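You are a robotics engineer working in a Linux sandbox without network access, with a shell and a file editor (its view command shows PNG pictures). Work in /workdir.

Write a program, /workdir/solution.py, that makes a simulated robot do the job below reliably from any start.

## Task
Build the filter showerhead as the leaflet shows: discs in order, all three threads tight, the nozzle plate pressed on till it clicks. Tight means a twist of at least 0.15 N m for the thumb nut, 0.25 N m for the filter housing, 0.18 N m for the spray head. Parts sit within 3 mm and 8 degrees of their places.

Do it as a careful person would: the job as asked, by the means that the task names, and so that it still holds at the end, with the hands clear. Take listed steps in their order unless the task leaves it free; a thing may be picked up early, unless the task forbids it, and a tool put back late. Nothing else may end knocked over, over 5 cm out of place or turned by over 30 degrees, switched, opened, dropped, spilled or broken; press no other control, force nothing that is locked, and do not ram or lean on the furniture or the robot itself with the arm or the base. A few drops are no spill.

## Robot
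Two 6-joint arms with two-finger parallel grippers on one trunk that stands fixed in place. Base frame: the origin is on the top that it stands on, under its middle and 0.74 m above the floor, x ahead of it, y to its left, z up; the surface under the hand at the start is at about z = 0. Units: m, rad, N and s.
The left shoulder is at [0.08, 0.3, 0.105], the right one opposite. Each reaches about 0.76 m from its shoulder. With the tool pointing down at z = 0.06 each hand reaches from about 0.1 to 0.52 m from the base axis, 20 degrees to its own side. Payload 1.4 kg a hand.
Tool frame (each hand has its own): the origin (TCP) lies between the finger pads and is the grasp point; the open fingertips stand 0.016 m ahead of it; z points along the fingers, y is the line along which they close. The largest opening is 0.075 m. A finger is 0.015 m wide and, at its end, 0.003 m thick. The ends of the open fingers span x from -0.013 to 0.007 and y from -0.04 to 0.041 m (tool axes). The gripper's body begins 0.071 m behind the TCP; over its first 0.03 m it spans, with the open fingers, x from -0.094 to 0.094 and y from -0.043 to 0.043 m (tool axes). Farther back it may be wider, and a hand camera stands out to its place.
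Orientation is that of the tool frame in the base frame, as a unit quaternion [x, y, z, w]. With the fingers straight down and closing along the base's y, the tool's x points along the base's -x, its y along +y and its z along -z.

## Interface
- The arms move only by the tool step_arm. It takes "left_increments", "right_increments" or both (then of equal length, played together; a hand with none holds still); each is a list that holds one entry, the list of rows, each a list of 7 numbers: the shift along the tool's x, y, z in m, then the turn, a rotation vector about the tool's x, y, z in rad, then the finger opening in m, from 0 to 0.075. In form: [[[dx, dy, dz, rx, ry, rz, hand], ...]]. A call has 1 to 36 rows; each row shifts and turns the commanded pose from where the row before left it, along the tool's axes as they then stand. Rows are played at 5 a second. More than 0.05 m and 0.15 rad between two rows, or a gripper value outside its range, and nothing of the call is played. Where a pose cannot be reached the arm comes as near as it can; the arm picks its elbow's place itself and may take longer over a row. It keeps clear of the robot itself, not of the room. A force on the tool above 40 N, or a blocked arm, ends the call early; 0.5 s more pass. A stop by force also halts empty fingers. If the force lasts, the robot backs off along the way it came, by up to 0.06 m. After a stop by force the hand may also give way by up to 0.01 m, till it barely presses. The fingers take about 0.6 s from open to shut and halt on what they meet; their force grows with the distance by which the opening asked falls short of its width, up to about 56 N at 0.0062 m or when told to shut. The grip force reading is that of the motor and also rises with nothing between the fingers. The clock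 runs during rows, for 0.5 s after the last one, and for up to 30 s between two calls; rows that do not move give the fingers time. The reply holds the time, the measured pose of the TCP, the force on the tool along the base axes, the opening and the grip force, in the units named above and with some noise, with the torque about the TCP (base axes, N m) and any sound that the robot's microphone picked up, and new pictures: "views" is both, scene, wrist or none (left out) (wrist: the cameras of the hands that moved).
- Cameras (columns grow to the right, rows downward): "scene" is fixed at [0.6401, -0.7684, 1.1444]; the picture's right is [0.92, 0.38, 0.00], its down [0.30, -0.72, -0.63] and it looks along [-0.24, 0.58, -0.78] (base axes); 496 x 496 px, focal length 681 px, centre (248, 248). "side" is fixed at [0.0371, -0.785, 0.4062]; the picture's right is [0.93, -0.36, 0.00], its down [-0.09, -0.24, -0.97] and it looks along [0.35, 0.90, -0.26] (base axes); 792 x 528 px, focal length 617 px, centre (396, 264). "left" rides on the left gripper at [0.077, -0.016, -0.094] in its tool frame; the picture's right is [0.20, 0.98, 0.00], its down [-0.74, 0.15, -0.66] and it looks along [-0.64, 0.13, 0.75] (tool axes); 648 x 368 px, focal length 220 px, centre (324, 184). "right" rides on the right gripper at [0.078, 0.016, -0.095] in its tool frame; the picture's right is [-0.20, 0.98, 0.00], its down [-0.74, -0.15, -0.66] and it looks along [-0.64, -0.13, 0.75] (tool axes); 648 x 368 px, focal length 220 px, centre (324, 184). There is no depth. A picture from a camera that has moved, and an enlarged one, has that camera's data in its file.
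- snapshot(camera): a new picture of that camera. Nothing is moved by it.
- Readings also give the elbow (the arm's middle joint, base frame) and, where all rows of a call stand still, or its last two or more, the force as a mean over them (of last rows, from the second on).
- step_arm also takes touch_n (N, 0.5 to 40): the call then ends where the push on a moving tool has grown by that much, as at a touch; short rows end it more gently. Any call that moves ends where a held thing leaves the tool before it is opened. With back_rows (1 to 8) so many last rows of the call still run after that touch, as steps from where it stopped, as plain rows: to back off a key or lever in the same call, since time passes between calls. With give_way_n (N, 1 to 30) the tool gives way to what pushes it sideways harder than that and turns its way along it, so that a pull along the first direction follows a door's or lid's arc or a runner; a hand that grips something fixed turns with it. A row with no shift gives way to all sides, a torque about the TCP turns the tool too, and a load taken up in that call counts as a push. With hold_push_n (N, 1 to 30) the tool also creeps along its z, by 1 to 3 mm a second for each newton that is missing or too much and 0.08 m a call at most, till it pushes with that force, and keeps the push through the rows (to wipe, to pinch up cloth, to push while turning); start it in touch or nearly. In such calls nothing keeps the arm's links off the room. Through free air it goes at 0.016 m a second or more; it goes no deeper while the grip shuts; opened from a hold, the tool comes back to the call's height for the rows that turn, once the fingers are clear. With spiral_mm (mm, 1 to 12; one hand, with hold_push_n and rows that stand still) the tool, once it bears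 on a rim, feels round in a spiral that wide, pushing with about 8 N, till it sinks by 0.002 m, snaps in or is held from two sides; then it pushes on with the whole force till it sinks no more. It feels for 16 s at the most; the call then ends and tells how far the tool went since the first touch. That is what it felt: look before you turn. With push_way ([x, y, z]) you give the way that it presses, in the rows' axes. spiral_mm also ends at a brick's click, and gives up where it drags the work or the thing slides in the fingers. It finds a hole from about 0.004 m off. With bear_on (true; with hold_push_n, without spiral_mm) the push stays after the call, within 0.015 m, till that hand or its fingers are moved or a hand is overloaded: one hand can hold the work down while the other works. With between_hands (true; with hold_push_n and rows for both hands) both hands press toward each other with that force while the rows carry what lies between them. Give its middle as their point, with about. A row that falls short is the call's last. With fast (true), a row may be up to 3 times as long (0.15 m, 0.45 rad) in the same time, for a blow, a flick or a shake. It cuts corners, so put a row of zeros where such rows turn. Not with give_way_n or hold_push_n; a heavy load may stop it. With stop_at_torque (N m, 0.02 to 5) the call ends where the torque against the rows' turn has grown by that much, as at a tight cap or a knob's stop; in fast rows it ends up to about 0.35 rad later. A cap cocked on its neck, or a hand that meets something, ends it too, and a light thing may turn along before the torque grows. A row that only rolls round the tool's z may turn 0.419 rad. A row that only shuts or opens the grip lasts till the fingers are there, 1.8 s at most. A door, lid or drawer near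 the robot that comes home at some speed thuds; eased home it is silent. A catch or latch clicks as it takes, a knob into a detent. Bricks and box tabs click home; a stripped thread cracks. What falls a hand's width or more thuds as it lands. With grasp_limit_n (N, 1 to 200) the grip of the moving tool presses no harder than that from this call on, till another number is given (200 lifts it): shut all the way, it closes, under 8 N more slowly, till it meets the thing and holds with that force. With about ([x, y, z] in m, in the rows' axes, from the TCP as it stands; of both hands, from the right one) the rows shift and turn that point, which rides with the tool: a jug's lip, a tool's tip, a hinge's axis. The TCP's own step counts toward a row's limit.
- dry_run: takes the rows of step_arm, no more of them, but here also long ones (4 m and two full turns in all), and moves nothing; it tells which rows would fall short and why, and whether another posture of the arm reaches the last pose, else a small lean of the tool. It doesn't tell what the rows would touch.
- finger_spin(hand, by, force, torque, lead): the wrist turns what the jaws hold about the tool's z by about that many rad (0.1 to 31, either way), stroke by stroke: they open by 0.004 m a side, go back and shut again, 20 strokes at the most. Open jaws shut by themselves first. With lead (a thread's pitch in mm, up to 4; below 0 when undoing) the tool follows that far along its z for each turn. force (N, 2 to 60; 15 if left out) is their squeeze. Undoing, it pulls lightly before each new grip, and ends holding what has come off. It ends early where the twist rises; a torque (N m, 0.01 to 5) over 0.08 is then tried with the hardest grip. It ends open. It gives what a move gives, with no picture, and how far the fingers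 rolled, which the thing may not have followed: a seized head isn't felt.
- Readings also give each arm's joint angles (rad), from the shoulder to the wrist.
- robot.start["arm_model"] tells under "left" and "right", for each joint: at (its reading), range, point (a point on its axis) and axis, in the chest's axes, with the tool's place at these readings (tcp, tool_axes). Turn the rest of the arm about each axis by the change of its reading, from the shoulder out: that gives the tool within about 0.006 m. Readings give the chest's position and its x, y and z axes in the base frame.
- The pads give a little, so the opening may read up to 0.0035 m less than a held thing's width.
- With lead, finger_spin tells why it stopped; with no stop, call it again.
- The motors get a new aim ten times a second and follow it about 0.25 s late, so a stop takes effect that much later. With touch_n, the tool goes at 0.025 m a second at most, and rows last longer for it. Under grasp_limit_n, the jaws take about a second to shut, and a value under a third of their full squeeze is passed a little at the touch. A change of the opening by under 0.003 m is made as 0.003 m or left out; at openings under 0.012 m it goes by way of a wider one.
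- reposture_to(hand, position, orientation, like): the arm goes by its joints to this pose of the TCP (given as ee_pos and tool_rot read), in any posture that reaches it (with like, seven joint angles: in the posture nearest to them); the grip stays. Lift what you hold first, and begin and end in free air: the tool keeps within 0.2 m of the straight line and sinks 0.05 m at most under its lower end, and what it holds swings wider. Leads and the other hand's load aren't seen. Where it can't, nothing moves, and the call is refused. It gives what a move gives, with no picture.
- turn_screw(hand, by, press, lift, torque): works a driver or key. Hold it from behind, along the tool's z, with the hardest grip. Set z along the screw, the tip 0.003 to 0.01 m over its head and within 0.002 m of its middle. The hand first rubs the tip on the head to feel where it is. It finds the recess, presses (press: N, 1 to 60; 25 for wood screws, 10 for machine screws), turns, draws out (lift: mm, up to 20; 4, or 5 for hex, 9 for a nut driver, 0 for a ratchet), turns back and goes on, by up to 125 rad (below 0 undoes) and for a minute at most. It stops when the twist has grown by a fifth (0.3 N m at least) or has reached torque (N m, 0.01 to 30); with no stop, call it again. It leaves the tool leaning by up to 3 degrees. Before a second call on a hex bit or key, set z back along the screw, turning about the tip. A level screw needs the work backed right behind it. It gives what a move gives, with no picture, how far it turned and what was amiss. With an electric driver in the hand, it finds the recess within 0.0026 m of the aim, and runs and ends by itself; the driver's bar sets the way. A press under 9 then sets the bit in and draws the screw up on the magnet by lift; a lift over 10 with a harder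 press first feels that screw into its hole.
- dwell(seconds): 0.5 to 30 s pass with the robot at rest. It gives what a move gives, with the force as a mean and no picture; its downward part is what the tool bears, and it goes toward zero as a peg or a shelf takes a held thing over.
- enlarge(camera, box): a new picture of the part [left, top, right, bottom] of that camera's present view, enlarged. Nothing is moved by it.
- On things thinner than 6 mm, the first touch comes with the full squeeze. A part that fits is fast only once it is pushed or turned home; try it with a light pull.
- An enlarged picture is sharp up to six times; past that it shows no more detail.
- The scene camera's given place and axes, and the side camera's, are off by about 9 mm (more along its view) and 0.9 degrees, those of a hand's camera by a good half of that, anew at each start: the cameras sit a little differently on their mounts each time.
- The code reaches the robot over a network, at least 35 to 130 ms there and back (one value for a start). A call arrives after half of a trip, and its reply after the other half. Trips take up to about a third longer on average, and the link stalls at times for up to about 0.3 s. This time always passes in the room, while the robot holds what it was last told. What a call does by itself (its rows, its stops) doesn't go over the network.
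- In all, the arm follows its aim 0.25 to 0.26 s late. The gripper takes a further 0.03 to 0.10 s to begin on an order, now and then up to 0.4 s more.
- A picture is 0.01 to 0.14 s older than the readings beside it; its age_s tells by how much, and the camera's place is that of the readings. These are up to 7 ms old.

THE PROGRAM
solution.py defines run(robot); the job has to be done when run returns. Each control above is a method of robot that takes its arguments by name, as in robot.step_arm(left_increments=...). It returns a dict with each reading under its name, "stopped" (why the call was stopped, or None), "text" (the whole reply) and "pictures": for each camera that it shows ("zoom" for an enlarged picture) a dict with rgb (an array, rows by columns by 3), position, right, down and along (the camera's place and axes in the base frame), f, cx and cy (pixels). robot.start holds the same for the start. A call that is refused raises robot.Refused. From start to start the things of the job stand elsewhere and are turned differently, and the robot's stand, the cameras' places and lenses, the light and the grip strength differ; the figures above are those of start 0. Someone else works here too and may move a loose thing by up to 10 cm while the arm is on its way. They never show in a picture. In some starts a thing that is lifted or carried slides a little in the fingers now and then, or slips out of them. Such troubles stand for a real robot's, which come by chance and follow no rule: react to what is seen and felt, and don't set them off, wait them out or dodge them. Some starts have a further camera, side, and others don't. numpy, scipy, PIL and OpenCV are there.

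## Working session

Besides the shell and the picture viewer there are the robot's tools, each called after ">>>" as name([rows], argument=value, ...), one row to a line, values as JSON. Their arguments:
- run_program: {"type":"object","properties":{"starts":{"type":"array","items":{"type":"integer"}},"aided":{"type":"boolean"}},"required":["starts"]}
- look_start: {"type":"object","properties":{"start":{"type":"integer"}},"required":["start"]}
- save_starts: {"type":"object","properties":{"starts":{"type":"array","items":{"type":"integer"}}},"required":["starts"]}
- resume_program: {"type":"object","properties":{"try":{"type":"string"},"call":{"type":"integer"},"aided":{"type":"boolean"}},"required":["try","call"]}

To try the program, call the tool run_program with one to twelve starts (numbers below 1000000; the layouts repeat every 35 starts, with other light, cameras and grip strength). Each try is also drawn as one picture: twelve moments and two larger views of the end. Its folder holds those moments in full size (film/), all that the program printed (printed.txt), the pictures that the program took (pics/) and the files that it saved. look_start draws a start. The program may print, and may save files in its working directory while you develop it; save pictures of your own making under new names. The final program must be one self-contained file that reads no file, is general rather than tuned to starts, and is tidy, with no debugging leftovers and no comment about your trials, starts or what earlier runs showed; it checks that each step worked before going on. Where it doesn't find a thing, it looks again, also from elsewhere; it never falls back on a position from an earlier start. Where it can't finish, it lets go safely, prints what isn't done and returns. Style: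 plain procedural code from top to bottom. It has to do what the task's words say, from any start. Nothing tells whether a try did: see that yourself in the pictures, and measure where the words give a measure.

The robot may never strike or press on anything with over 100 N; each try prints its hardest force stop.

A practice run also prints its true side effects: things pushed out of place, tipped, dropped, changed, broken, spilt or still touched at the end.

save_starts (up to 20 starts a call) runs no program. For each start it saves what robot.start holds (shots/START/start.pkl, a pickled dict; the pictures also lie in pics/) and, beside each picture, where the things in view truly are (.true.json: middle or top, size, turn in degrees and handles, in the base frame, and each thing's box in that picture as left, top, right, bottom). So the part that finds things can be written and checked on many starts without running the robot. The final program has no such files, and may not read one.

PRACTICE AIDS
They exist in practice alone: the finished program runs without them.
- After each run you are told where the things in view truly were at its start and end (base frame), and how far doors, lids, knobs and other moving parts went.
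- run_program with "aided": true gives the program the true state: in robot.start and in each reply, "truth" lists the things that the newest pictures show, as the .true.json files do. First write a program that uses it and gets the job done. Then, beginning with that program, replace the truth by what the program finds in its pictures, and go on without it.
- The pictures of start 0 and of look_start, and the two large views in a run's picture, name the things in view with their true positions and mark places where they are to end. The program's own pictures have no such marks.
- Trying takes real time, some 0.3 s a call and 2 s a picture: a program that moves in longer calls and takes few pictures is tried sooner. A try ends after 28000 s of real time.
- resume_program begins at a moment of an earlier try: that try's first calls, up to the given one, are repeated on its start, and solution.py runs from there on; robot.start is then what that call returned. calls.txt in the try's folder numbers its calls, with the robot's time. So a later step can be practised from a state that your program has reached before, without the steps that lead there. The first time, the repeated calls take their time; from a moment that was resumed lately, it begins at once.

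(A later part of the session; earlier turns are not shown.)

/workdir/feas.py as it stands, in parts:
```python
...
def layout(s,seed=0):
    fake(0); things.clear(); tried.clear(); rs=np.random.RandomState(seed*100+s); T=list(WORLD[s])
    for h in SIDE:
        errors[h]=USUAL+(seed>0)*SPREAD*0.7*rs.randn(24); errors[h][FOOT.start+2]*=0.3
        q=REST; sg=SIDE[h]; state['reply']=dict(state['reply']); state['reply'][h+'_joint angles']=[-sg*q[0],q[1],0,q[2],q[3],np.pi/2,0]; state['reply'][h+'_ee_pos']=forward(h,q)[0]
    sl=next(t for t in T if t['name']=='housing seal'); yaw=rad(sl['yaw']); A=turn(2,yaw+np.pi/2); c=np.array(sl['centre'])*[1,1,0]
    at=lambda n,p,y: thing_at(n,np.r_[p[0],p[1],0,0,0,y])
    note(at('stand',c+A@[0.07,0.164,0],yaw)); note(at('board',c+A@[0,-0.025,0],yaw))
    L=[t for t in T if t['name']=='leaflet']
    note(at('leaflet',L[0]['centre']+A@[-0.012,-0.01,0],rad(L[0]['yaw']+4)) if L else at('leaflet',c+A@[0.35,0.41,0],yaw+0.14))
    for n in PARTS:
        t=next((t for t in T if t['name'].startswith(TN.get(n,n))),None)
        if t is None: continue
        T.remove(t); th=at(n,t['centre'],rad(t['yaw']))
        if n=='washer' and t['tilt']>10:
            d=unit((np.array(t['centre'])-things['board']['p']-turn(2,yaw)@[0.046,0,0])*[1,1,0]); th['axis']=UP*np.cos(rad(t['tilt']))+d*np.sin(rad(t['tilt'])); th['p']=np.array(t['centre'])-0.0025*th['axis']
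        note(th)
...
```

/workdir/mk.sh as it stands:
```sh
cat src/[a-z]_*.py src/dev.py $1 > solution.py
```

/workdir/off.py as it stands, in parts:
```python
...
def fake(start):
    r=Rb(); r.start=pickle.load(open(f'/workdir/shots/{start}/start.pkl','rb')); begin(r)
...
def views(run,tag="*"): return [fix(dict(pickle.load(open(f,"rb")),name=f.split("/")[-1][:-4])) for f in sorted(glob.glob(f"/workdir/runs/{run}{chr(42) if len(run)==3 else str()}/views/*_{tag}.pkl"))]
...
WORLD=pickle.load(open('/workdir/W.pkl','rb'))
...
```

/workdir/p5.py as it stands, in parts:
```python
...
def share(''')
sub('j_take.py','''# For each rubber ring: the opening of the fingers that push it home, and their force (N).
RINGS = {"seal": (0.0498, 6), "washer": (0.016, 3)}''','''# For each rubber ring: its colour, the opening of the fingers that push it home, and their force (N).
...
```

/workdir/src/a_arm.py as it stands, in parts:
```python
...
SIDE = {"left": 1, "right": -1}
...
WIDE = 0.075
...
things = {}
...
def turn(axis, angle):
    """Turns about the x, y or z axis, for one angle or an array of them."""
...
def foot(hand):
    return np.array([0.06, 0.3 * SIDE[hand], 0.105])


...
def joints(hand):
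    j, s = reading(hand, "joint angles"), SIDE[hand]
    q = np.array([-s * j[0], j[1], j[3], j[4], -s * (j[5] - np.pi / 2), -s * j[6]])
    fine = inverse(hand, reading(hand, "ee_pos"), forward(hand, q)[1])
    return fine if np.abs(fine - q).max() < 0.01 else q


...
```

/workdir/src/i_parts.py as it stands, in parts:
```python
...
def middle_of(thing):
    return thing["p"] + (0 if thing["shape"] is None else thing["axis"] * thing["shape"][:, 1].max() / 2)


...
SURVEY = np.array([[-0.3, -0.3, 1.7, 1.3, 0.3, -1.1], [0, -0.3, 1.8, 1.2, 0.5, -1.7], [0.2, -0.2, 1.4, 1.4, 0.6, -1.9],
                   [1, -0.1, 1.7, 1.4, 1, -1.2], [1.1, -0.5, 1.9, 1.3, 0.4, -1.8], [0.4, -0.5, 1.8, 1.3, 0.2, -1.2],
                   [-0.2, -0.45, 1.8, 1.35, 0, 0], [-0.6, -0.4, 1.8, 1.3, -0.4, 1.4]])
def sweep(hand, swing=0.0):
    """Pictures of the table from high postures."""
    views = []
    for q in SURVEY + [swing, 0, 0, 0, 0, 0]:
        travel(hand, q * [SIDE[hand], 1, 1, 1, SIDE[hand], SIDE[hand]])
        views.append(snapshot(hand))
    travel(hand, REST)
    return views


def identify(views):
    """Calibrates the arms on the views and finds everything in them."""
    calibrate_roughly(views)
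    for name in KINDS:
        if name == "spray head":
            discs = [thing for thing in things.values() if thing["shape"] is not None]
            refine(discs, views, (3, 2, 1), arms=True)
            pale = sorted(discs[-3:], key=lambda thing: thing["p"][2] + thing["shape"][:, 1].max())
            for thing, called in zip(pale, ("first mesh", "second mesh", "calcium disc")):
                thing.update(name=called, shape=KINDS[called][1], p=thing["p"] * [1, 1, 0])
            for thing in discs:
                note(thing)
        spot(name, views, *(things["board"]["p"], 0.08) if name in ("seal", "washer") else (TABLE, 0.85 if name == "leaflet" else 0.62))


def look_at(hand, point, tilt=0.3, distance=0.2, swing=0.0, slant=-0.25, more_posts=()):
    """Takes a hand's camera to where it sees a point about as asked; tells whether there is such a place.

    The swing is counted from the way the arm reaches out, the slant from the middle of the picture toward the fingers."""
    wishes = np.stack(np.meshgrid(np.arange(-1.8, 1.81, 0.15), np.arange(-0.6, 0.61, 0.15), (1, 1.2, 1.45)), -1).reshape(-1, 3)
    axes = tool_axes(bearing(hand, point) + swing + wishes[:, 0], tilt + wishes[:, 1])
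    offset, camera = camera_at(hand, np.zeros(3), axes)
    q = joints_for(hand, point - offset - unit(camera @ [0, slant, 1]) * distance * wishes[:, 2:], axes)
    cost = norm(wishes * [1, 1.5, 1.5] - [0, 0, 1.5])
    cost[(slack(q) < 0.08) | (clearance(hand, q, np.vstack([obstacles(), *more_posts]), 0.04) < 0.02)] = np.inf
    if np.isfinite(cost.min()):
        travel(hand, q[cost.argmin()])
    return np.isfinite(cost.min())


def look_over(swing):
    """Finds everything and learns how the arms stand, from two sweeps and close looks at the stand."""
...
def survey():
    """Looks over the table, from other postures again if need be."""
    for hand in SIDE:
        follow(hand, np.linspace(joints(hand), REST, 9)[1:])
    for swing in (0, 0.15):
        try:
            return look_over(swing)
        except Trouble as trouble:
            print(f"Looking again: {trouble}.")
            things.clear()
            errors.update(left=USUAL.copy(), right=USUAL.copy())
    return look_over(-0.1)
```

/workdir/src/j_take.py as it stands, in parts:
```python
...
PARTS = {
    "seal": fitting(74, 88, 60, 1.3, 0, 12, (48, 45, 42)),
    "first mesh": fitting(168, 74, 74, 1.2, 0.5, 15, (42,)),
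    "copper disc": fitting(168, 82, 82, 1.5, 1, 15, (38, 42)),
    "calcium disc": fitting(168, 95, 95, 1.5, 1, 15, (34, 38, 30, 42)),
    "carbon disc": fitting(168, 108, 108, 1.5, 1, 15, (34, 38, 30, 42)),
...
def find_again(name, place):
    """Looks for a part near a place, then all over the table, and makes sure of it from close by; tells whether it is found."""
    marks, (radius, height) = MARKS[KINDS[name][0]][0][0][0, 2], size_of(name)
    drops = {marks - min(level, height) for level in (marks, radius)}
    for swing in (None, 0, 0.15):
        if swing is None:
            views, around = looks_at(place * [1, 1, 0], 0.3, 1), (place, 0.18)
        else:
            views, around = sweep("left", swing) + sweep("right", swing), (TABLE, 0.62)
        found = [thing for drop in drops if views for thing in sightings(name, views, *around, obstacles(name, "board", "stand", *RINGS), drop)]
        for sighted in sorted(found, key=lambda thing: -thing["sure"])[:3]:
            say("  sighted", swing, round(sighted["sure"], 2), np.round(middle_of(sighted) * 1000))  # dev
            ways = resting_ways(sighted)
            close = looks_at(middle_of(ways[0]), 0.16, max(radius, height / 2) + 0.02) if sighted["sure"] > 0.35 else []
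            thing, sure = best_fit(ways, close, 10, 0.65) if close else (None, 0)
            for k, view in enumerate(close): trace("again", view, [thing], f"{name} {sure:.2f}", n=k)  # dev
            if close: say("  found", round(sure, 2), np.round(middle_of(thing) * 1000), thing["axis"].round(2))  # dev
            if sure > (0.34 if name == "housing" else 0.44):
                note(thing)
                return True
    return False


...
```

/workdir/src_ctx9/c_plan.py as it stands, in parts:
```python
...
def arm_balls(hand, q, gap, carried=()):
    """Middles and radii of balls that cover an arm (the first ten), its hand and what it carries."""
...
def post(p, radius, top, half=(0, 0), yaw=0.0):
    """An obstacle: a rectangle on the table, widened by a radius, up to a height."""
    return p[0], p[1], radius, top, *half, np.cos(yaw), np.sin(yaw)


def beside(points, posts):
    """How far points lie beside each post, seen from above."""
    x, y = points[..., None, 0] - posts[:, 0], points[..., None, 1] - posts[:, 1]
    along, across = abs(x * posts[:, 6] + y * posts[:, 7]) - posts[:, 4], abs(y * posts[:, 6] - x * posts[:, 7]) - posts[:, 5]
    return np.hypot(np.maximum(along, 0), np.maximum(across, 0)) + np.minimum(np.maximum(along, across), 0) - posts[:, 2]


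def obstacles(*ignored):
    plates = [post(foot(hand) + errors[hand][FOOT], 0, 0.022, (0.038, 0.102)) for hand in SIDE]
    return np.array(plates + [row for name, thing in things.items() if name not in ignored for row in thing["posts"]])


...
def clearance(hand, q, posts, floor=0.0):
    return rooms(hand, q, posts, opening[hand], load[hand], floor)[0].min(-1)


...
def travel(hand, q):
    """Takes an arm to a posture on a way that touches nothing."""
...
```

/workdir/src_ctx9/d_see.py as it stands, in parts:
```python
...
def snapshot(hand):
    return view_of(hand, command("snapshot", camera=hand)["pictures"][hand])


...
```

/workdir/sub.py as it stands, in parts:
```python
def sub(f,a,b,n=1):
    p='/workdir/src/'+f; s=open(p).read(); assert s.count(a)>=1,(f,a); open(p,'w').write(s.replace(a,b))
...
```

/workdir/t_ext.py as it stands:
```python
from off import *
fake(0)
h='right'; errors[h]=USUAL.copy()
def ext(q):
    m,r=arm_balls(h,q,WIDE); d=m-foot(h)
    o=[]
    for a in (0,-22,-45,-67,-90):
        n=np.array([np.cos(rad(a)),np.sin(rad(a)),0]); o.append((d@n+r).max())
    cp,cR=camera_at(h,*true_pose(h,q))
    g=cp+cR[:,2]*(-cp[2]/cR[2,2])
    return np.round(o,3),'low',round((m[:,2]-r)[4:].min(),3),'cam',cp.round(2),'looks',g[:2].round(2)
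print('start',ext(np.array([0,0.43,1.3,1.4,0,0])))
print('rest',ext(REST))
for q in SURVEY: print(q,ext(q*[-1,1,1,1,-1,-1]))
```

```bash
cd /workdir && cat sub.py && cat > ed.py <<'E'
from sub import *
sub('i_parts','[1, -0.1, 1.7, 1.4, 1, -1.2]','[0.9, -0.35, 1.85, 1.4, 1, -1.2]')
sub('i_parts','''    for q in SURVEY + [swing, 0, 0, 0, 0, 0]:
        travel(hand, q * [SIDE[hand], 1, 1, 1, SIDE[hand], SIDE[hand]])
        views.append(snapshot(hand))
''','''    for q in (SURVEY + [swing, 0, 0, 0, 0, 0]) * [SIDE[hand], 1, 1, 1, SIDE[hand], SIDE[hand]]:
        if clearance(hand, q, obstacles()) > 0.01:
            travel(hand, q)
            views.append(snapshot(hand))
''')
sub('i_parts','''def look_at(hand,''','''def note_wall():
    """Keeps the arms off the wall, which runs behind the leaflet, parallel to the board."""
    leaflet, board = things["leaflet"], things["board"]
    back = turn(2, board["yaw"])[:, 1]
    back = back * np.sign(back @ (leaflet["p"] - board["p"]))
    things["wall"] = {"posts": [post(leaflet["p"] + 0.59 * back, 0, 2, (2, 0.5), board["yaw"])]}


def look_at(hand,''')
sub('i_parts','''    identify(views)
    rod =''','''    identify(views)
    note_wall()
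    rod =''')
E
python3 ed.py; python3 t_ext.py | sed -n 6p; cat > t_ext2.py <<'E'
from feas import *
for s in range(35):
    layout(s); note_wall(); w=things['wall']['posts']
    d={n:beside(middle_of(things[n]),np.array(w))[0] for n in PARTS if n in things}
    things_=dict(things); things.clear()
    c=min(clearance(h,q,obstacles()) for h in SIDE for sw in (0,.15,-.1) for q in (SURVEY+[sw,0,0,0,0,0])*[SIDE[h],1,1,1,SIDE[h],SIDE[h]])
    c2=min(clearance(h,q,np.array(w)) for h in SIDE for sw in (0,.15,-.1) for q in (SURVEY+[sw,0,0,0,0,0])*[SIDE[h],1,1,1,SIDE[h],SIDE[h]])
    c3=min(clearance(h,q,np.array(things_['leaflet']['posts'])) for h in SIDE for sw in (0,.15,-.1) for q in (SURVEY+[sw,0,0,0,0,0])*[SIDE[h],1,1,1,SIDE[h],SIDE[h]])
    n=min(d,key=d.get); print(s,n,round(d[n],3),'foot',round(min(beside(foot(h),np.array(w))[0] for h in SIDE),3),'clear',round(c,3),round(c2,3),round(c3,3))
E
python3 t_ext2.py; cat summ.py
```

```text
def sub(f,a,b,n=1):
    p='/workdir/src/'+f; s=open(p).read(); assert s.count(a)>=1,(f,a); open(p,'w').write(s.replace(a,b))
def between(f,a,b,new):
    p='/workdir/src/'+f; s=open(p).read(); i=s.index(a); j=s.index(b,i+1) if b else len(s); open(p,'w').write(s[:i]+new+s[j:])
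[ 1.  -0.1  1.7  1.4  1.  -1.2] (array([0.303, 0.333, 0.349, 0.346, 0.302]), 'low', np.float64(0.218), 'cam', array([ 0.28, -0.41,  0.41]), 'looks', array([ 0.44, -0.43]))
import sys,re,glob
for d in sorted(glob.glob(f'/workdir/runs/{sys.argv[1]}_start*'),key=lambda d:int(d.split('start')[1])):
    if len(sys.argv)>2 and d.split('start')[1] not in sys.argv[2:]: continue
    L=open(d+'/log.txt').read().split('\n'); out=[]; ev=[]; seg=[]
    for l in L:
        seg.append(l)
        if l.startswith(('STOP','SLIP','TROUBLE','  TRUE','  sighted','  found','NOTE')) and 'torque' not in l: ev.append(re.sub(r'stopped in |\(the readings.*|; the commanded.*','',l)[:130])
        if 'heard' in l: ev.append(l[:60])
        if l.startswith('== check'):
            m=re.match(r'== checkpoint (.*) call (\d+) t ([\d.]+)',l); c=lambda k:sum(x.startswith(k) for x in seg)
            out.append(f"{m[1][:5]}@{m[2]}"+''.join(f' {t}{c(k)}' for t,k,n in (('T','  take',1),('A','  off',2),('S','  sunk',1),('C','  combed',0),('K','  stroke',0)) if c(k)>n)); seg=[]; t=m[3]
    print('##',d.split('/')[-1],'t',t,open(d+'/printed.txt').read().strip()[:100]); print('  '+' | '.join(out))
    for e in ev: print('    ',e)Traceback (most recent call last):
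  File "/workdir/ed.py", line 2, in <module>
    sub('i_parts','[1, -0.1, 1.7, 1.4, 1, -1.2]','[0.9, -0.35, 1.85, 1.4, 1, -1.2]')
    ~~~^^^^^^^^^^^^^^^^^^^^^^^^^^^^^^^^^^^^^^^^^^^^^^^^^^^^^^^^^^^^^^^^^^^^^^^^^^^^^
  File "/workdir/sub.py", line 2, in sub
    p='/workdir/src/'+f; s=open(p).read(); assert s.count(a)>=1,(f,a); open(p,'w').write(s.replace(a,b))
                           ~~~~^^^
FileNotFoundError: [Errno 2] No such file or directory: '/workdir/src/i_parts'
Traceback (most recent call last):
  File "/workdir/t_ext2.py", line 3, in <module>
    layout(s); note_wall(); w=things['wall']['posts']
               ^^^^^^^^^
NameError: name 'note_wall' is not defined
```

```bash
cd /workdir && grep -l "left the tool" runs/*/log.txt | while read f; do d=$(dirname $f); case $d in *071_*|*070_*|*069_*) continue;; esac; echo $d $(grep -B12 -m1 "left the tool" $f | grep -E "^[a-z].* (left|right) " | tail -1 | cut -c1-40) $(grep -c "left the tool" $f); done; ls runs | tail -30 | tr '\n' ' '; df -h /workdir | tail -1
```

```text
runs/045_start1 washer right 0.03 shift (inf,) 1
runs/048_start1 2
runs/049_start13 seal right 0.1 shift (inf,) 5
runs/050_start0 1
runs/051_start2 2
runs/052_start0 1
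runs/052_start1 washer right 0.06 shift (inf,) 1
runs/054_start2 2
runs/054_start3 1
runs/054_start7 2
054_start2 054_start3 054_start4 054_start6 054_start7 055_start7 056_start3 057_start7 058_start3 059_start3 060_start7 061_start3 062_start7 063_start3 064_start7 065_start3 066_start3 067_start7 068_start7 069_start11 069_start17 069_start3 069_start31 069_start7 070_start11 070_start7 071_start10 071_start14 071_start15 071_start9 /dev/vda        252G  5.3G   76G   7% /
```

```bash
cd /workdir && sed -i "s/'i_parts'/'i_parts.py'/" ed.py && python3 ed.py; python3 t_ext.py | sed -n 6p; python3 t_ext2.py; for r in 048_start1 050_start0 051_start2 052_start0 052_start1 052_start3 054_start2 054_start3 054_start7 069_start17 069_start3 069_start7 070_start7; do echo "## $r"; grep -E "^[a-z].* (left|right) |left the tool|TROUBLE|SLIP|thud" runs/$r/log.txt | cut -c1-70 | grep -B1 -E "left the tool|STOP|TROUBLE|SLIP|thud" | grep -v '^--' | head -8; done
```

```text
[ 0.9  -0.35  1.85  1.4   1.   -1.2 ] (array([0.279, 0.288, 0.291, 0.276, 0.233]), 'low', np.float64(0.229), 'cam', array([ 0.24, -0.34,  0.42]), 'looks', array([ 0.44, -0.37]))
0 housing 0.218 foot 0.72 clear 0.046 0.046 0.046
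1 housing 0.205 foot 0.607 clear 0.046 0.046 0.046
2 housing 0.196 foot 0.69 clear 0.046 0.046 0.046
3 copper disc 0.233 foot 0.325 clear 0.046 0.03 0.046
4 flow limiter 0.179 foot 0.697 clear 0.046 0.046 0.046
5 housing 0.145 foot 0.661 clear 0.046 0.046 0.046
6 copper disc 0.243 foot 0.359 clear 0.046 0.046 0.046
7 nozzle plate 0.236 foot 0.678 clear 0.046 0.046 0.046
8 nozzle plate 0.103 foot 0.292 clear 0.046 -0.003 0.046
9 carbon disc 0.204 foot 0.703 clear 0.046 0.046 0.046
10 housing 0.151 foot 0.288 clear 0.046 -0.007 0.046
11 nozzle plate 0.253 foot 0.725 clear 0.046 0.046 0.046
12 housing 0.187 foot 0.679 clear 0.046 0.046 0.046
13 flow limiter 0.193 foot 0.691 clear 0.046 0.046 0.046
14 housing 0.142 foot 0.677 clear 0.046 0.046 0.046
15 zeolite disc 0.247 foot 0.727 clear 0.046 0.046 0.046
16 flow limiter 0.219 foot 0.378 clear 0.046 0.046 0.046
17 housing 0.24 foot 0.731 clear 0.046 0.046 0.046
18 carbon disc 0.242 foot 0.664 clear 0.046 0.046 0.046
19 nozzle plate 0.21 foot 0.713 clear 0.046 0.046 0.046
20 nozzle plate 0.127 foot 0.717 clear 0.046 0.046 0.046
21 nozzle plate 0.155 foot 0.666 clear 0.046 0.046 0.046
22 flow limiter 0.2 foot 0.677 clear 0.046 0.046 0.046
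23 thumb nut 0.285 foot 0.699 clear 0.046 0.046 0.046
24 nozzle plate 0.164 foot 0.521 clear 0.046 0.046 0.046
25 nozzle plate 0.106 foot 0.292 clear 0.046 -0.003 0.046
26 housing 0.133 foot 0.343 clear 0.046 0.046 0.046
27 nozzle plate 0.267 foot 0.712 clear 0.046 0.046 0.046
28 thumb nut 0.18 foot 0.361 clear 0.046 0.046 0.046
29 spray head 0.26 foot 0.278 clear 0.046 -0.017 0.046
30 housing 0.205 foot 0.275 clear 0.046 -0.021 0.046
31 nozzle plate 0.199 foot 0.662 clear 0.046 0.046 0.046
32 nozzle plate 0.193 foot 0.668 clear 0.046 0.046 0.046
33 housing 0.131 foot 0.589 clear 0.046 0.046 0.046
34 second mesh 0.112 foot 0.636 clear 0.046 0.046 0.046
## 048_start1
STOP 264 stopped in row 6 (right hand): the held thing left the tool; 
STOP 281 stopped in row 1 (right hand): the held thing left the tool; 
## 050_start0
seal right 0.13 shift (inf,)
STOP 176 stopped in row 6 (right hand): the held thing left the tool; 
## 051_start2
STOP 332 stopped in row 4 (right hand): the held thing left the tool; 
STOP 486 stopped in row 1 (right hand): the held thing left the tool; 
## 052_start0
seal left 0.33 shift (inf,)
STOP 108 stopped in row 6 (left hand): the held thing left the tool; t
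## 052_start1
washer right 0.06 shift (inf,)
STOP 1095 stopped in row 6 (right hand): the held thing left the tool;
SLIP washer [ 231. -278.   84.]
## 052_start3
## 054_start2
carbon disc right 0.15 shift (inf,)
STOP 408 stopped in row 1 (left hand): the held thing left the tool; t
TROUBLE the clay disc slipped out of the fingers
flow limiter right 0.02 shift (inf,)
STOP 1031 stopped in row 7 (right hand): the held thing left the tool;
TROUBLE the flow limiter slipped out of the fingers
## 054_start3
seal left 0.19 shift (inf,)
STOP 171 stopped in row 6 (left hand): the held thing left the tool; t
first mesh left 0.03 shift (inf,)
TROUBLE neither hand can take the copper disc
## 054_start7
flow limiter left 0.01 shift (inf,)
STOP 1403 stopped in row 5 (right hand): the held thing left the tool;
TROUBLE the washer slipped out of the fingers
washer right 0.16 shift (inf,)
STOP 1429 stopped in row 14 (right hand): the held thing left the tool
  TEXT 1429 heard: thud
TROUBLE the washer slipped out of the fingers
TROUBLE neither hand can take the washer
## 069_start17
STOP 74 stopped in row 5 (right hand): the held thing left the tool; t
TROUBLE the housing slipped out of the fingers
## 069_start3
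copper disc left 0.03 shift (inf,)
STOP 132 stopped in row 7 (left hand): the held thing left the tool; t
TROUBLE the housing slipped out of the fingers
## 069_start7
housing right 0.17 shift (inf,)
STOP 101 stopped in row 22 (right hand): the held thing left the tool;
  TEXT 101 heard: thud
TROUBLE the housing slipped out of the fingers
## 070_start7
```

```bash
cd /workdir && cat > t_ext3.py <<'E'
from off import *
for s in (3,8,10,25,29,30):
    fake(s); h='right'; q=joints(h); m,r=arm_balls(h,q,WIDE); n=np.array([.707,-.707,0]); k=((m-foot(h))@n+r).argmax()
    L=[t for t in WORLD[s] if t['name']=='leaflet']; sl=next(t for t in WORLD[s] if t['name']=='housing seal')
    print(s,q.round(2),((m-foot(h))@n+r).max().round(3),m[k].round(2),r[k],[(round((np.array(t['centre'])-foot(h))@n,3),t['size'],t['yaw'],t['tilt']) for t in L],sl['yaw'],round((np.array(sl['centre'])-foot(h))@n,3))
E
python3 t_ext3.py; ls shots/30 shots/30/pics
```

```text
3 [ 0.01  0.44  1.29  1.43 -0.01  0.01] 0.351 [ 0.5  -0.3   0.29] 0.04 [] -135.0 -0.115
8 [ 0.01  0.44  1.29  1.42 -0.01  0.01] 0.351 [ 0.49 -0.34  0.18] 0.014 [(np.float64(0.214), [0.42, 0.193, 0.265], -134.0, 0)] -135.0 -0.121
10 [ 0.21  0.44  1.29  1.42 -0.01  0.21] 0.291 [ 0.48 -0.27  0.17] 0.014 [(np.float64(0.21), [0.42, 0.193, 0.265], -135.0, 0)] -135.0 -0.164
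25 [ 0.01  0.45  1.28  1.43 -0.01  0.01] 0.351 [ 0.5  -0.3   0.29] 0.04 [(np.float64(0.214), [0.42, 0.193, 0.265], -129.0, 0)] -135.0 -0.115
29 [ 0.21  0.44  1.29  1.43 -0.    0.2 ] 0.291 [ 0.48 -0.27  0.18] 0.014 [(np.float64(0.2), [0.42, 0.193, 0.265], -132.0, 0)] -135.0 -0.164
30 [ 0.2   0.44  1.3   1.43 -0.    0.21] 0.292 [ 0.48 -0.27  0.18] 0.014 [(np.float64(0.197), [0.42, 0.193, 0.265], -133.0, 0)] -135.0 -0.165
shots/30:
pics
start.pkl

shots/30/pics:
000_left.json
000_left.png
000_left.true.json
000_right.json
000_right.png
000_right.true.json
000_scene.json
000_scene.png
000_scene.true.json
000_side.json
000_side.png
000_side.true.json
```

```bash
cd /workdir && cat > ed.py <<'E'
from sub import *
sub('i_parts.py','[0.9, -0.35, 1.85, 1.4, 1, -1.2], [1.1, -0.5, 1.9, 1.3, 0.4, -1.8]','[0.85, -0.42, 1.88, 1.4, 1, -1.2], [1.1, -0.55, 1.92, 1.3, 0.4, -1.8]')
sub('i_parts.py','for swing in (0, 0.15):','for swing in (0, -0.1):')
sub('i_parts.py','return look_over(-0.1)','return look_over(-0.2)')
sub('i_parts.py','0.59 * back','0.605 * back')
sub('j_take.py','(None, 0, 0.15)','(None, 0, -0.15)')
sub('../feas.py',"    for n in PARTS:\n        t=next","    note_wall()\n    for n in PARTS:\n        t=next")
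E
python3 ed.py; python3 t_ext.py | sed -n 6,7p; (python3 feas.py 1 $(seq 0 17) > f1.txt &  python3 feas.py 1 $(seq 18 34) > f2.txt; wait); cat f1.txt f2.txt
```

```text
[ 0.85 -0.42  1.88  1.4   1.   -1.2 ] (array([0.271, 0.278, 0.273, 0.256, 0.211]), 'low', np.float64(0.232), 'cam', array([ 0.23, -0.31,  0.42]), 'looks', array([ 0.45, -0.35]))
[ 1.1  -0.55  1.92  1.3   0.4  -1.8 ] (array([0.221, 0.261, 0.275, 0.249, 0.228]), 'low', np.float64(0.226), 'cam', array([ 0.26, -0.41,  0.38]), 'looks', array([ 0.2 , -0.51]))
0 [ 0.39 -0.05]  housi:inf/0.8t130 3
1 [ 0.31 -0.05]  housi:1.1/0.1t110 4
2 [ 0.41 -0.05]  housi:inf/0.1t120 4
3 [0.43 0.13]  coppe:inf/1.3t52 housi:inf/0.1t130 5
4 [ 0.41 -0.05]  housi:inf/0.1t130 3
5 [ 0.36 -0.  ]  (secon) housi:inf/1.1t130 washe:2.2/0.1t10 6
6 [0.36 0.07]  housi:inf/0.2t130 5
7 [ 0.36 -0.  ]  (thumb) 2
8 [0.39 0.1 ]  nozzl:inf/0.0t44 4
9 [0.41 0.05]  clay :0.6/0.6t30 housi:1.0/0.5t-90 nozzl:inf/0.0t20 10
10 [0.29 0.06]  3
11 [0.41 0.05]  housi:inf/0.5t-90 nozzl:inf/0.0t30 7
12 [0.41 0.05]  coppe:1.3/0.0t0 nozzl:inf/0.0t30 9
13 [ 0.43 -0.06]  housi:inf/0.5t-90 nozzl:inf/0.7t-20 4
14 [ 0.36 -0.  ]  housi:1.6/1.1t130 4
15 [0.41 0.05]  2
16 [0.4  0.03]  nozzl:inf/0.0t0 4
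17 [ 0.41 -0.05]  housi:inf/0.5t-60 3
18 [ 0.36 -0.  ]  housi:1.4/0.1t130 4
19 [ 0.4  -0.05]  2
20 [ 0.41 -0.05]  housi:inf/0.1t120 4
21 [ 0.36 -0.  ]  housi:2.1/1.0t130 4
22 [ 0.36 -0.  ]  housi:1.4/0.1t110 4
23 [ 0.41 -0.05]  housi:inf/0.6t-70 3
24 [0.26 0.2 ]  zeoli:inf/0.6t0 housi:inf/0.2t130 washe:2.6/0.1t44 10
25 [0.43 0.13]  washe:2.0/0.1t44 6
26 [0.35 0.07]  2
27 [0.4  0.05]  2
28 [0.4  0.03]  housi:inf/0.5t-90 3
29 [0.29 0.06]  housi:0.7/0.2t110 washe:0.6/0.3t10 10
30 [0.32 0.1 ]  2
31 [ 0.36 -0.  ]  housi:inf/0.6t-90 flow :0.7/0.7t-20 8
32 [0.37 0.09]  calci:inf/0.1t0 housi:1.8/0.1t110 nozzl:inf/0.0t30 10
33 [0.3 0.2]  carbo:inf/0.0t0 housi:1.5/1.2t130 (washe) 6
34 [ 0.36 -0.  ]  housi:inf/0.6t-80 4
```

```bash
cd /workdir && sh mk.sh && python3 -c "import solution"
```

```text
(no output)
```

>>> run_program(starts=[43,45,48,59,68,55], aided=true)

```text
start 43: the program ran to its end; ended at 2510 s after 1576 calls; force stops 1, the hardest at 44 N; side effects: none; picture: runs/072_start43/film.png
truly, at the start (base frame, m): housing seal middle [0.221, 0.032, 0.02], turned -135.0 degrees; mesh screen middle [0.55, 0.181, 0.004], turned 110.0 degrees; copper filter disc middle [0.509, 0.107, 0.007], turned -24.0 degrees; calcium filter disc middle [0.291, 0.366, 0.007], turned -157.0 degrees; carbon filter disc middle [0.328, -0.007, 0.007], turned -65.0 degrees; clay filter disc middle [0.48, 0.224, 0.007], turned -45.0 degrees; zeolite filter disc middle [0.443, 0.005, 0.007], turned -59.0 degrees; mesh screen middle [0.658, 0.23, 0.004], turned 46.0 degrees; flow limiter middle [0.078, -0.013, 0.01], turned -9.0 degrees; rubber washer middle [0.178, -0.005, 0.016], turned -140.0 degrees; thumb nut middle [0.574, 0.45, 0.007], turned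 56.0 degrees; filter housing middle [0.193, -0.145, 0.029], turned 7.0 degrees; spray head middle [0.397, -0.23, 0.031], turned -95.0 degrees; nozzle plate middle [0.534, -0.094, 0.007], turned 2.0 degrees; masking tape middle [0.226, -0.523, 0.013], turned -140.0 degrees; leaflet middle [0.752, 0.089, 0.133], turned -134.0 degrees
truly, at the end (base frame, m): housing seal middle [0.396, 0.098, 0.063], turned 132.0 degrees; mesh screen middle [0.397, 0.099, 0.151], turned 55.0 degrees; copper filter disc middle [0.396, 0.1, 0.089], turned -59.0 degrees; calcium filter disc middle [0.396, 0.098, 0.101], turned 147.0 degrees; carbon filter disc middle [0.396, 0.099, 0.114], turned -89.0 degrees; clay filter disc middle [0.396, 0.099, 0.127], turned -68.0 degrees; zeolite filter disc middle [0.396, 0.099, 0.14], turned -59.0 degrees; mesh screen middle [0.396, 0.1, 0.078], turned -74.0 degrees; flow limiter middle [0.395, 0.099, 0.195], turned -121.0 degrees; rubber washer middle [0.396, 0.099, 0.198], turned 165.0 degrees; thumb nut middle [0.396, 0.099, 0.161], turned 0.0 degrees; filter housing middle [0.396, 0.099, 0.131], turned -122.0 degrees; spray head middle [0.396, 0.099, 0.214], turned -66.0 degrees; nozzle plate middle [0.396, 0.099, 0.243], turned -51.0 degrees; masking tape middle [0.226, -0.523, 0.013], turned -140.0 degrees

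start 45: the program ran to its end; ended at 649 s after 230 calls; force stops 0; side effects: none; picture: runs/072_start45/film.png
truly, at the start (base frame, m): housing seal middle [0.124, -0.004, 0.02], turned -135.0 degrees; mesh screen middle [0.393, 0.046, 0.004], turned -169.0 degrees; copper filter disc middle [0.545, 0.311, 0.007], turned -61.0 degrees; calcium filter disc middle [0.381, 0.14, 0.007], turned 137.0 degrees; carbon filter disc middle [0.311, 0.348, 0.007], turned -86.0 degrees; clay filter disc middle [0.276, 0.18, 0.007], turned 57.0 degrees; zeolite filter disc middle [0.245, 0.305, 0.007], turned 122.0 degrees; mesh screen middle [0.629, 0.184, 0.004], turned -158.0 degrees; flow limiter middle [0.183, 0.203, 0.01], turned -71.0 degrees; rubber washer middle [0.078, -0.049, 0.02], turned -135.0 degrees; thumb nut middle [0.437, 0.165, 0.007], turned -60.0 degrees; filter housing middle [0.298, -0.256, 0.029], turned 57.0 degrees; spray head middle [0.297, -0.091, 0.031], turned -119.0 degrees; nozzle plate middle [0.112, 0.153, 0.007], turned 135.0 degrees; leaflet middle [0.669, 0.012, 0.133], turned -135.0 degrees
truly, at the end (base frame, m): housing seal middle [0.284, 0.073, 0.07], turned 161.0 degrees; mesh screen middle [0.393, 0.046, 0.004], turned -169.0 degrees; copper filter disc middle [0.545, 0.311, 0.007], turned -61.0 degrees; calcium filter disc middle [0.381, 0.14, 0.007], turned 137.0 degrees; carbon filter disc middle [0.311, 0.348, 0.007], turned -86.0 degrees; clay filter disc middle [0.276, 0.18, 0.007], turned 57.0 degrees; zeolite filter disc middle [0.245, 0.305, 0.007], turned 122.0 degrees; mesh screen middle [0.629, 0.184, 0.004], turned -158.0 degrees; flow limiter middle [0.183, 0.203, 0.01], turned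 -71.0 degrees; rubber washer middle [0.078, -0.049, 0.02], turned -135.0 degrees; thumb nut middle [0.437, 0.165, 0.007], turned -60.0 degrees; filter housing middle [0.298, -0.256, 0.029], turned 57.0 degrees; spray head middle [0.297, -0.091, 0.031], turned -119.0 degrees; nozzle plate middle [0.112, 0.153, 0.007], turned 135.0 degrees
The seal does not sit in its place yet.
Stopped: the seal is nowhere to be seen. Not done: seal, first mesh, copper disc, calcium disc, carbon disc, clay disc, zeolite disc, second mesh, thumb nut, housing, flow limiter, washer, spray head, nozzle plate.

start 48: the program ran to its end; ended at 1438 s after 880 calls; force stops 1, the hardest at 40 N; side effects: none; picture: runs/072_start48/film.png
truly, at the start (base frame, m): housing seal middle [0.351, -0.219, 0.019], turned -93.0 degrees; mesh screen middle [0.52, 0.139, 0.004], turned -164.0 degrees; copper filter disc middle [0.49, 0.333, 0.007], turned 81.0 degrees; calcium filter disc middle [0.325, 0.108, 0.007], turned 118.0 degrees; carbon filter disc middle [0.454, 0.245, 0.007], turned -145.0 degrees; clay filter disc middle [0.217, 0.084, 0.007], turned 78.0 degrees; zeolite filter disc middle [0.305, 0.206, 0.007], turned -119.0 degrees; mesh screen middle [0.314, -0.047, 0.004], turned 84.0 degrees; flow limiter middle [0.566, -0.163, 0.01], turned 118.0 degrees; rubber washer middle [0.34, -0.28, 0.02], turned -90.0 degrees; thumb nut middle [0.536, 0.218, 0.007], turned 102.0 degrees; filter housing middle [0.204, -0.409, 0.029], turned 137.0 degrees; spray head middle [0.524, 0.011, 0.031], turned 78.0 degrees; nozzle plate middle [0.494, -0.117, 0.007], turned -17.0 degrees; leaflet middle [0.697, 0.143, 0.133], turned -91.0 degrees
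truly, at the end (base frame, m): housing seal middle [0.409, -0.051, 0.063], turned 2.0 degrees; mesh screen middle [0.411, -0.05, 0.078], turned -167.0 degrees; copper filter disc middle [0.411, -0.05, 0.088], turned -45.0 degrees; calcium filter disc middle [0.41, -0.05, 0.101], turned 19.0 degrees; carbon filter disc middle [0.41, -0.051, 0.114], turned -144.0 degrees; clay filter disc middle [0.41, -0.051, 0.127], turned 85.0 degrees; zeolite filter disc middle [0.411, -0.05, 0.14], turned -153.0 degrees; mesh screen middle [0.41, -0.051, 0.151], turned 107.0 degrees; flow limiter middle [0.566, -0.163, 0.01], turned 118.0 degrees; rubber washer middle [0.34, -0.28, 0.02], turned -90.0 degrees; thumb nut middle [0.41, -0.05, 0.161], turned 92.0 degrees; filter housing middle [0.204, -0.409, 0.029], turned 137.0 degrees; spray head middle [0.524, 0.011, 0.031], turned 78.0 degrees; nozzle plate middle [0.494, -0.117, 0.007], turned -17.0 degrees
A mishap: the carbon disc slipped out of the fingers.
The thumb nut does not sit in its place yet.
The thumb nut does not sit in its place yet.
The thumb nut does not sit in its place yet.
The thumb nut does not sit in its place yet.
The thumb nut does not sit in its place yet.
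The thumb nut does not sit in its place yet.
Stopped: the thumb nut could not be fitted. Not done: thumb nut, housing, flow limiter, washer, spray head, nozzle plate.

start 59: the program ran to its end; ended at 3334 s after 1583 calls; force stops 0; side effects: none; picture: runs/072_start59/film.png
truly, at the start (base frame, m): housing seal middle [0.19, 0.035, 0.02], turned -90.0 degrees; mesh screen middle [0.28, 0.528, 0.004], turned -72.0 degrees; copper filter disc middle [0.232, 0.347, 0.007], turned 153.0 degrees; calcium filter disc middle [0.25, 0.453, 0.007], turned 5.0 degrees; carbon filter disc middle [0.008, 0.486, 0.007], turned 44.0 degrees; clay filter disc middle [0.158, 0.595, 0.007], turned -16.0 degrees; zeolite filter disc middle [0.328, 0.227, 0.007], turned -65.0 degrees; mesh screen middle [0.114, 0.177, 0.004], turned -13.0 degrees; flow limiter middle [0.357, 0.045, 0.01], turned 87.0 degrees; rubber washer middle [0.182, -0.03, 0.016], turned -87.0 degrees; thumb nut middle [0.318, 0.392, 0.007], turned 164.0 degrees; filter housing middle [0.283, -0.132, 0.029], turned -109.0 degrees; spray head middle [0.319, 0.099, 0.031], turned 1.0 degrees; nozzle plate middle [0.417, 0.061, 0.007], turned -165.0 degrees; leaflet middle [0.503, 0.363, 0.133], turned -88.0 degrees; masking tape middle [0.58, -0.36, 0.013], turned -95.0 degrees
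truly, at the end (base frame, m): housing seal middle [0.26, 0.2, 0.063], turned -121.0 degrees; mesh screen middle [0.261, 0.2, 0.078], turned -125.0 degrees; copper filter disc middle [0.261, 0.2, 0.088], turned 69.0 degrees; calcium filter disc middle [0.261, 0.2, 0.101], turned -54.0 degrees; carbon filter disc middle [0.261, 0.2, 0.114], turned -119.0 degrees; clay filter disc middle [0.261, 0.2, 0.127], turned -114.0 degrees; zeolite filter disc middle [0.26, 0.199, 0.14], turned 95.0 degrees; mesh screen middle [0.26, 0.199, 0.151], turned -111.0 degrees; flow limiter middle [0.357, 0.045, 0.01], turned 87.0 degrees; rubber washer middle [0.182, -0.03, 0.016], turned -87.0 degrees; thumb nut middle [0.26, 0.2, 0.161], turned 113.0 degrees; filter housing middle [0.26, 0.2, 0.131], turned -90.0 degrees; spray head middle [0.301, 0.092, 0.031], turned -14.0 degrees; nozzle plate middle [0.417, 0.061, 0.007], turned -165.0 degrees; leaflet middle [0.503, 0.363, 0.133], turned -88.0 degrees; masking tape middle [0.58, -0.36, 0.013], turned -95.0 degrees
A mishap: the flow limiter could not be picked up.
A mishap: the flow limiter could not be picked up.
A mishap: the flow limiter could not be picked up.
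A mishap: the flow limiter could not be picked up.
A mishap: the flow limiter could not be picked up.
A mishap: the flow limiter could not be picked up.
Stopped: the flow limiter could not be fitted. Not done: flow limiter, washer, spray head, nozzle plate.

start 68: the program ran to its end; ended at 586 s after 223 calls; force stops 0; side effects: none; picture: runs/072_start68/film.png
truly, at the start (base frame, m): housing seal middle [0.236, 0.033, 0.02], turned -88.0 degrees; mesh screen middle [0.149, 0.189, 0.004], turned -104.0 degrees; copper filter disc middle [0.282, 0.461, 0.007], turned -18.0 degrees; calcium filter disc middle [0.26, 0.342, 0.007], turned 160.0 degrees; carbon filter disc middle [0.175, 0.273, 0.007], turned -153.0 degrees; clay filter disc middle [0.182, 0.534, 0.007], turned 155.0 degrees; zeolite filter disc middle [0.261, 0.546, 0.007], turned 178.0 degrees; mesh screen middle [0.4, 0.044, 0.004], turned 0.0 degrees; flow limiter middle [0.478, 0.113, 0.01], turned -89.0 degrees; rubber washer middle [0.251, -0.032, 0.016], turned -92.0 degrees; thumb nut middle [0.392, 0.129, 0.007], turned 49.0 degrees; filter housing middle [0.533, -0.115, 0.029], turned -68.0 degrees; spray head middle [0.385, -0.097, 0.031], turned 160.0 degrees; nozzle plate middle [0.307, -0.217, 0.007], turned 107.0 degrees; leaflet middle [0.568, 0.391, 0.133], turned -92.0 degrees; masking tape middle [0.63, -0.36, 0.013], turned -95.0 degrees
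truly, at the end (base frame, m): housing seal middle [0.318, 0.211, 0.068], turned -104.0 degrees; mesh screen middle [0.149, 0.189, 0.004], turned -104.0 degrees; copper filter disc middle [0.282, 0.461, 0.007], turned -18.0 degrees; calcium filter disc middle [0.26, 0.342, 0.007], turned 160.0 degrees; carbon filter disc middle [0.175, 0.273, 0.007], turned -153.0 degrees; clay filter disc middle [0.182, 0.534, 0.007], turned 155.0 degrees; zeolite filter disc middle [0.261, 0.546, 0.007], turned 178.0 degrees; mesh screen middle [0.4, 0.044, 0.004], turned 0.0 degrees; flow limiter middle [0.478, 0.113, 0.01], turned -89.0 degrees; rubber washer middle [0.251, -0.032, 0.016], turned -92.0 degrees; thumb nut middle [0.392, 0.129, 0.007], turned 49.0 degrees; filter housing middle [0.533, -0.115, 0.029], turned -68.0 degrees; spray head middle [0.385, -0.097, 0.031], turned 160.0 degrees; nozzle plate middle [0.307, -0.217, 0.007], turned 107.0 degrees; leaflet middle [0.568, 0.391, 0.133], turned -92.0 degrees
The seal does not sit in its place yet.
Stopped: the seal is nowhere to be seen. Not done: seal, first mesh, copper disc, calcium disc, carbon disc, clay disc, zeolite disc, second mesh, thumb nut, housing, flow limiter, washer, spray head, nozzle plate.

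start 55: the program ran to its end; ended at 3643 s after 2267 calls; force stops 0; side effects: filter washer on the floor; picture: runs/072_start55/film.png
truly, at the start (base frame, m): housing seal middle [0.34, -0.215, 0.02], turned -90.0 degrees; mesh screen middle [0.508, 0.066, 0.004], turned 161.0 degrees; copper filter disc middle [0.478, 0.172, 0.007], turned 124.0 degrees; calcium filter disc middle [0.419, 0.343, 0.007], turned 155.0 degrees; carbon filter disc middle [0.27, -0.051, 0.007], turned 85.0 degrees; clay filter disc middle [0.177, -0.003, 0.007], turned 30.0 degrees; zeolite filter disc middle [0.524, 0.245, 0.007], turned 6.0 degrees; mesh screen middle [0.525, -0.083, 0.004], turned 160.0 degrees; flow limiter middle [0.323, -0.033, 0.01], turned 84.0 degrees; rubber washer middle [0.34, -0.276, 0.016], turned -94.0 degrees; thumb nut middle [0.349, 0.224, 0.007], turned 51.0 degrees; filter housing middle [0.542, -0.355, 0.029], turned 5.0 degrees; spray head middle [0.233, -0.327, 0.031], turned -155.0 degrees; nozzle plate middle [0.65, -0.147, 0.007], turned -84.0 degrees; leaflet middle [0.699, 0.148, 0.133], turned -93.0 degrees
truly, at the end (base frame, m): housing seal middle [0.409, -0.049, 0.063], turned -72.0 degrees; mesh screen middle [0.411, -0.05, 0.078], turned 179.0 degrees; copper filter disc middle [0.411, -0.05, 0.088], turned 94.0 degrees; calcium filter disc middle [0.41, -0.051, 0.101], turned 100.0 degrees; carbon filter disc middle [0.411, -0.05, 0.114], turned 132.0 degrees; clay filter disc middle [0.41, -0.05, 0.127], turned 32.0 degrees; zeolite filter disc middle [0.409, -0.05, 0.14], turned 106.0 degrees; mesh screen middle [0.41, -0.051, 0.151], turned -110.0 degrees; flow limiter middle [0.41, -0.05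, 0.195], turned 47.0 degrees; thumb nut middle [0.41, -0.05, 0.161], turned 10.0 degrees; filter housing middle [0.41, -0.05, 0.131], turned 100.0 degrees; spray head middle [0.241, -0.357, 0.024], turned -153.0 degrees; nozzle plate middle [0.65, -0.147, 0.007], turned -84.0 degrees
The seal does not sit in its place yet.
The seal does not sit in its place yet.
The thumb nut does not sit in its place yet.
A mishap: the housing slipped out of the fingers.
The housing does not sit in its place yet.
A mishap: the spray head slipped out of the fingers.
Stopped: the spray head is nowhere to be seen. Not done: spray head, nozzle plate.
```

```bash
cd /workdir && python3 summ.py 072 | cut -c1-260 | head -90
```

```text
## 072_start43 t 2509.8 
  surve@56 | seal@327 C7 | first@408 T2 | coppe@461 | calci@541 T2 | carbo@620 T2 | clay @664 | zeoli@713 | secon@756 | thumb@956 S3 K15 | housi@1136 A4 K12 | flow @1207 T2 | washe@1322 T2 C1 | spray@1478 K13 | nozzl@1576 T2
     STOP 1216 row 1 (left hand): the force on the tool passed its limit at 44 N 
       sighted None 1.35 [170.   1.  14.]
       found 0.69 [169.   1.  15.] [-0.36  0.42  0.83]
       TEXT 1567 heard: snap
## 072_start45 t 649.0 The seal does not sit in its place yet.
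Stopped: the seal is nowhere to be seen. Not done: seal, fir
  surve@56 | stopp@230
       TRUE seal [284  73  70] tilt 32 yaw 161.0 size [0.059, 0.059, 0.005]
       sighted None 0.61 [311.  76.  31.]
       found 0.17 [310.  75.  34.] [-0.04 -0.01  1.  ]
       sighted None 0.54 [276.  56.  45.]
       found 0.23 [282.  70.  54.] [-0.03  0.5   0.86]
       sighted None 0.54 [274.  40.  34.]
       found 0.18 [284.  59.  54.] [ 0.63 -0.05  0.78]
       sighted 0 0.6 [274.  66.  46.]
       found 0.29 [282.  70.  57.] [-0.3   0.56  0.77]
       sighted 0 0.34 [ 98. -34.  13.]
       sighted 0 0.26 [251. 134.  -1.]
       sighted -0.15 0.56 [274.  65.  46.]
       found 0.29 [283.  71.  58.] [-0.29  0.56  0.78]
       sighted -0.15 0.34 [100. -33.  16.]
       sighted -0.15 0.32 [317.  94.  31.]
## 072_start48 t 1438.2 A mishap: the carbon disc slipped out of the fingers.
The thumb nut does not sit in its place yet.
T
  surve@57 | seal@126 C1 | first@191 T2 | coppe@270 T2 | calci@349 T2 | carbo@426 T2 | clay @481 | zeoli@527 | secon@576 | stopp@880 K26
       sighted None 1.26 [478. 106.   0.]
       found 0.7 [476. 105.   3.] [0. 0. 1.]
     STOP 368 row 7 (left hand): the held thing left the tool
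     TROUBLE the carbon disc slipped out of the fingers
       TRUE carbon disc [448 162   7] tilt 0 yaw -176.0 size [0.046, 0.046, 0.013]
       sighted None 1.06 [456. 165.   6.]
       found 0.82 [455. 165.   5.] [0. 0. 1.]
     STOP 780 row 2 (left hand): the force on the tool passed its limit at 40 N 
       TRUE thumb nut [410 -50 162] tilt 0 yaw -143.0 size [0.028, 0.028, 0.013]
       TRUE thumb nut [410 -50 161] tilt 0 yaw 93.0 size [0.028, 0.028, 0.013]
       TRUE thumb nut [410 -50 161] tilt 0 yaw 90.0 size [0.028, 0.028, 0.013]
       TRUE thumb nut [410 -50 161] tilt 0 yaw 90.0 size [0.028, 0.028, 0.013]
       TRUE thumb nut [410 -50 161] tilt 0 yaw 92.0 size [0.028, 0.028, 0.013]
       TRUE thumb nut [410 -50 161] tilt 0 yaw 92.0 size [0.028, 0.028, 0.013]
## 072_start55 t 3643.4 The seal does not sit in its place yet.
The seal does not sit in its place yet.
The thumb nut does n
  surve@56 | seal@1050 C28 | first@1098 | coppe@1177 T2 | calci@1221 | carbo@1269 | clay @1322 | zeoli@1376 | secon@1437 | thumb@1699 S2 K20 | housi@1958 T3 A3 K12 | flow @2002 | washe@2133 T2 C2 | stopp@2267
       TRUE seal [409 -50  70] tilt 5 yaw -71.0 size [0.059, 0.059, 0.005]
       TRUE seal [409 -50  70] tilt 4 yaw -71.0 size [0.059, 0.059, 0.005]
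       TRUE thumb nut [410 -50 166] tilt 0 yaw 7.0 size [0.028, 0.028, 0.013]
     STOP 1745 row 5 (left hand): the held thing left the tool
     TROUBLE the housing slipped out of the fingers
       TRUE housing [305 210  29] tilt 90 yaw 150.0 size [0.058, 0.058, 0.131]
       sighted None 1.19 [298. 208.  30.]
       found 0.41 [297. 210.  28.] [0.49 0.87 0.02]
       TRUE housing [410 -50 131] tilt 0 yaw 101.0 size [0.058, 0.058, 0.131]
       TEXT 2125 heard: thud
       TEXT 2126 heard: thud
       TEXT 2127 heard: thud, thud
     STOP 2149 row 7 (right hand): the held thing left the tool
     TROUBLE the spray head slipped out of the fingers
       TRUE spray head [ 241 -357   24] tilt 73 yaw -153.0 size [0.058, 0.058, 0.062]
       sighted None 0.51 [ 219. -345.   -2.]
       found 0.14 [ 225. -353.   29.] [ 0.19 -0.9   0.4 ]
       sighted None 0.5 [ 235. -339.   31.]
       found 0.14 [ 240. -338.   25.] [-0.5  -0.8   0.34]
       sighted None 0.43 [ 256. -426.   -2.]
       found 0.07 [ 251. -424.   25.] [ 0.72 -0.61  0.32]
       sighted 0 0.52 [-54. -25.  -2.]
       sighted 0 0.49 [585. -42.  -2.]
       found 0.15 [589. -31.  35.] [0.07 0.86 0.5 ]
       sighted 0 0.46 [-26. -37.  -2.]
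       found 0.18 [-26. -33.  30.] [0. 0. 1.]
       sighted -0.15 0.5 [584. -43.  -2.]
       found 0.15 [588. -30.  35.] [0.09 0.86 0.5 ]
       sighted -0.15 0.47 [ 231. -377.   31.]
       found 0.19 [ 235. -362.   24.] [ 0.37 -0.88  0.29]
       sighted -0.15 0.45 [-13. -44.  -2.]
       found 0.18 [ -2. -36.  32.] [0. 0. 1.]
## 072_start59 t 3334.4 A mishap: the flow limiter could not be picked up.
A mishap: the flow limiter could not be picked up
  surve@56 | seal@116 C1 | first@163 | coppe@214 | calci@263 | carbo@311 | clay @361 | zeoli@441 T2 | secon@515 T2 | thumb@743 K20 | housi@911 T2 K9 | stopp@1583 T36
       sighted None 1.09 [356.  46.  11.]
       found 0.83 [356.  46.  11.] [0. 0. 1.]
       sighted None 1.09 [356.  46.  11.]
       found 0.84 [356.  46.  11.] [0. 0. 1.]
       sighted None 1.07 [356.  46.  10.]
       found 0.84 [356.  46.  11.] [0. 0. 1.]
       sighted None 1.05 [356.  46.  10.]
       found 0.83 [356.  46.  11.] [0. 0. 1.]
       sighted None 1.08 [356.  46.  11.]
```

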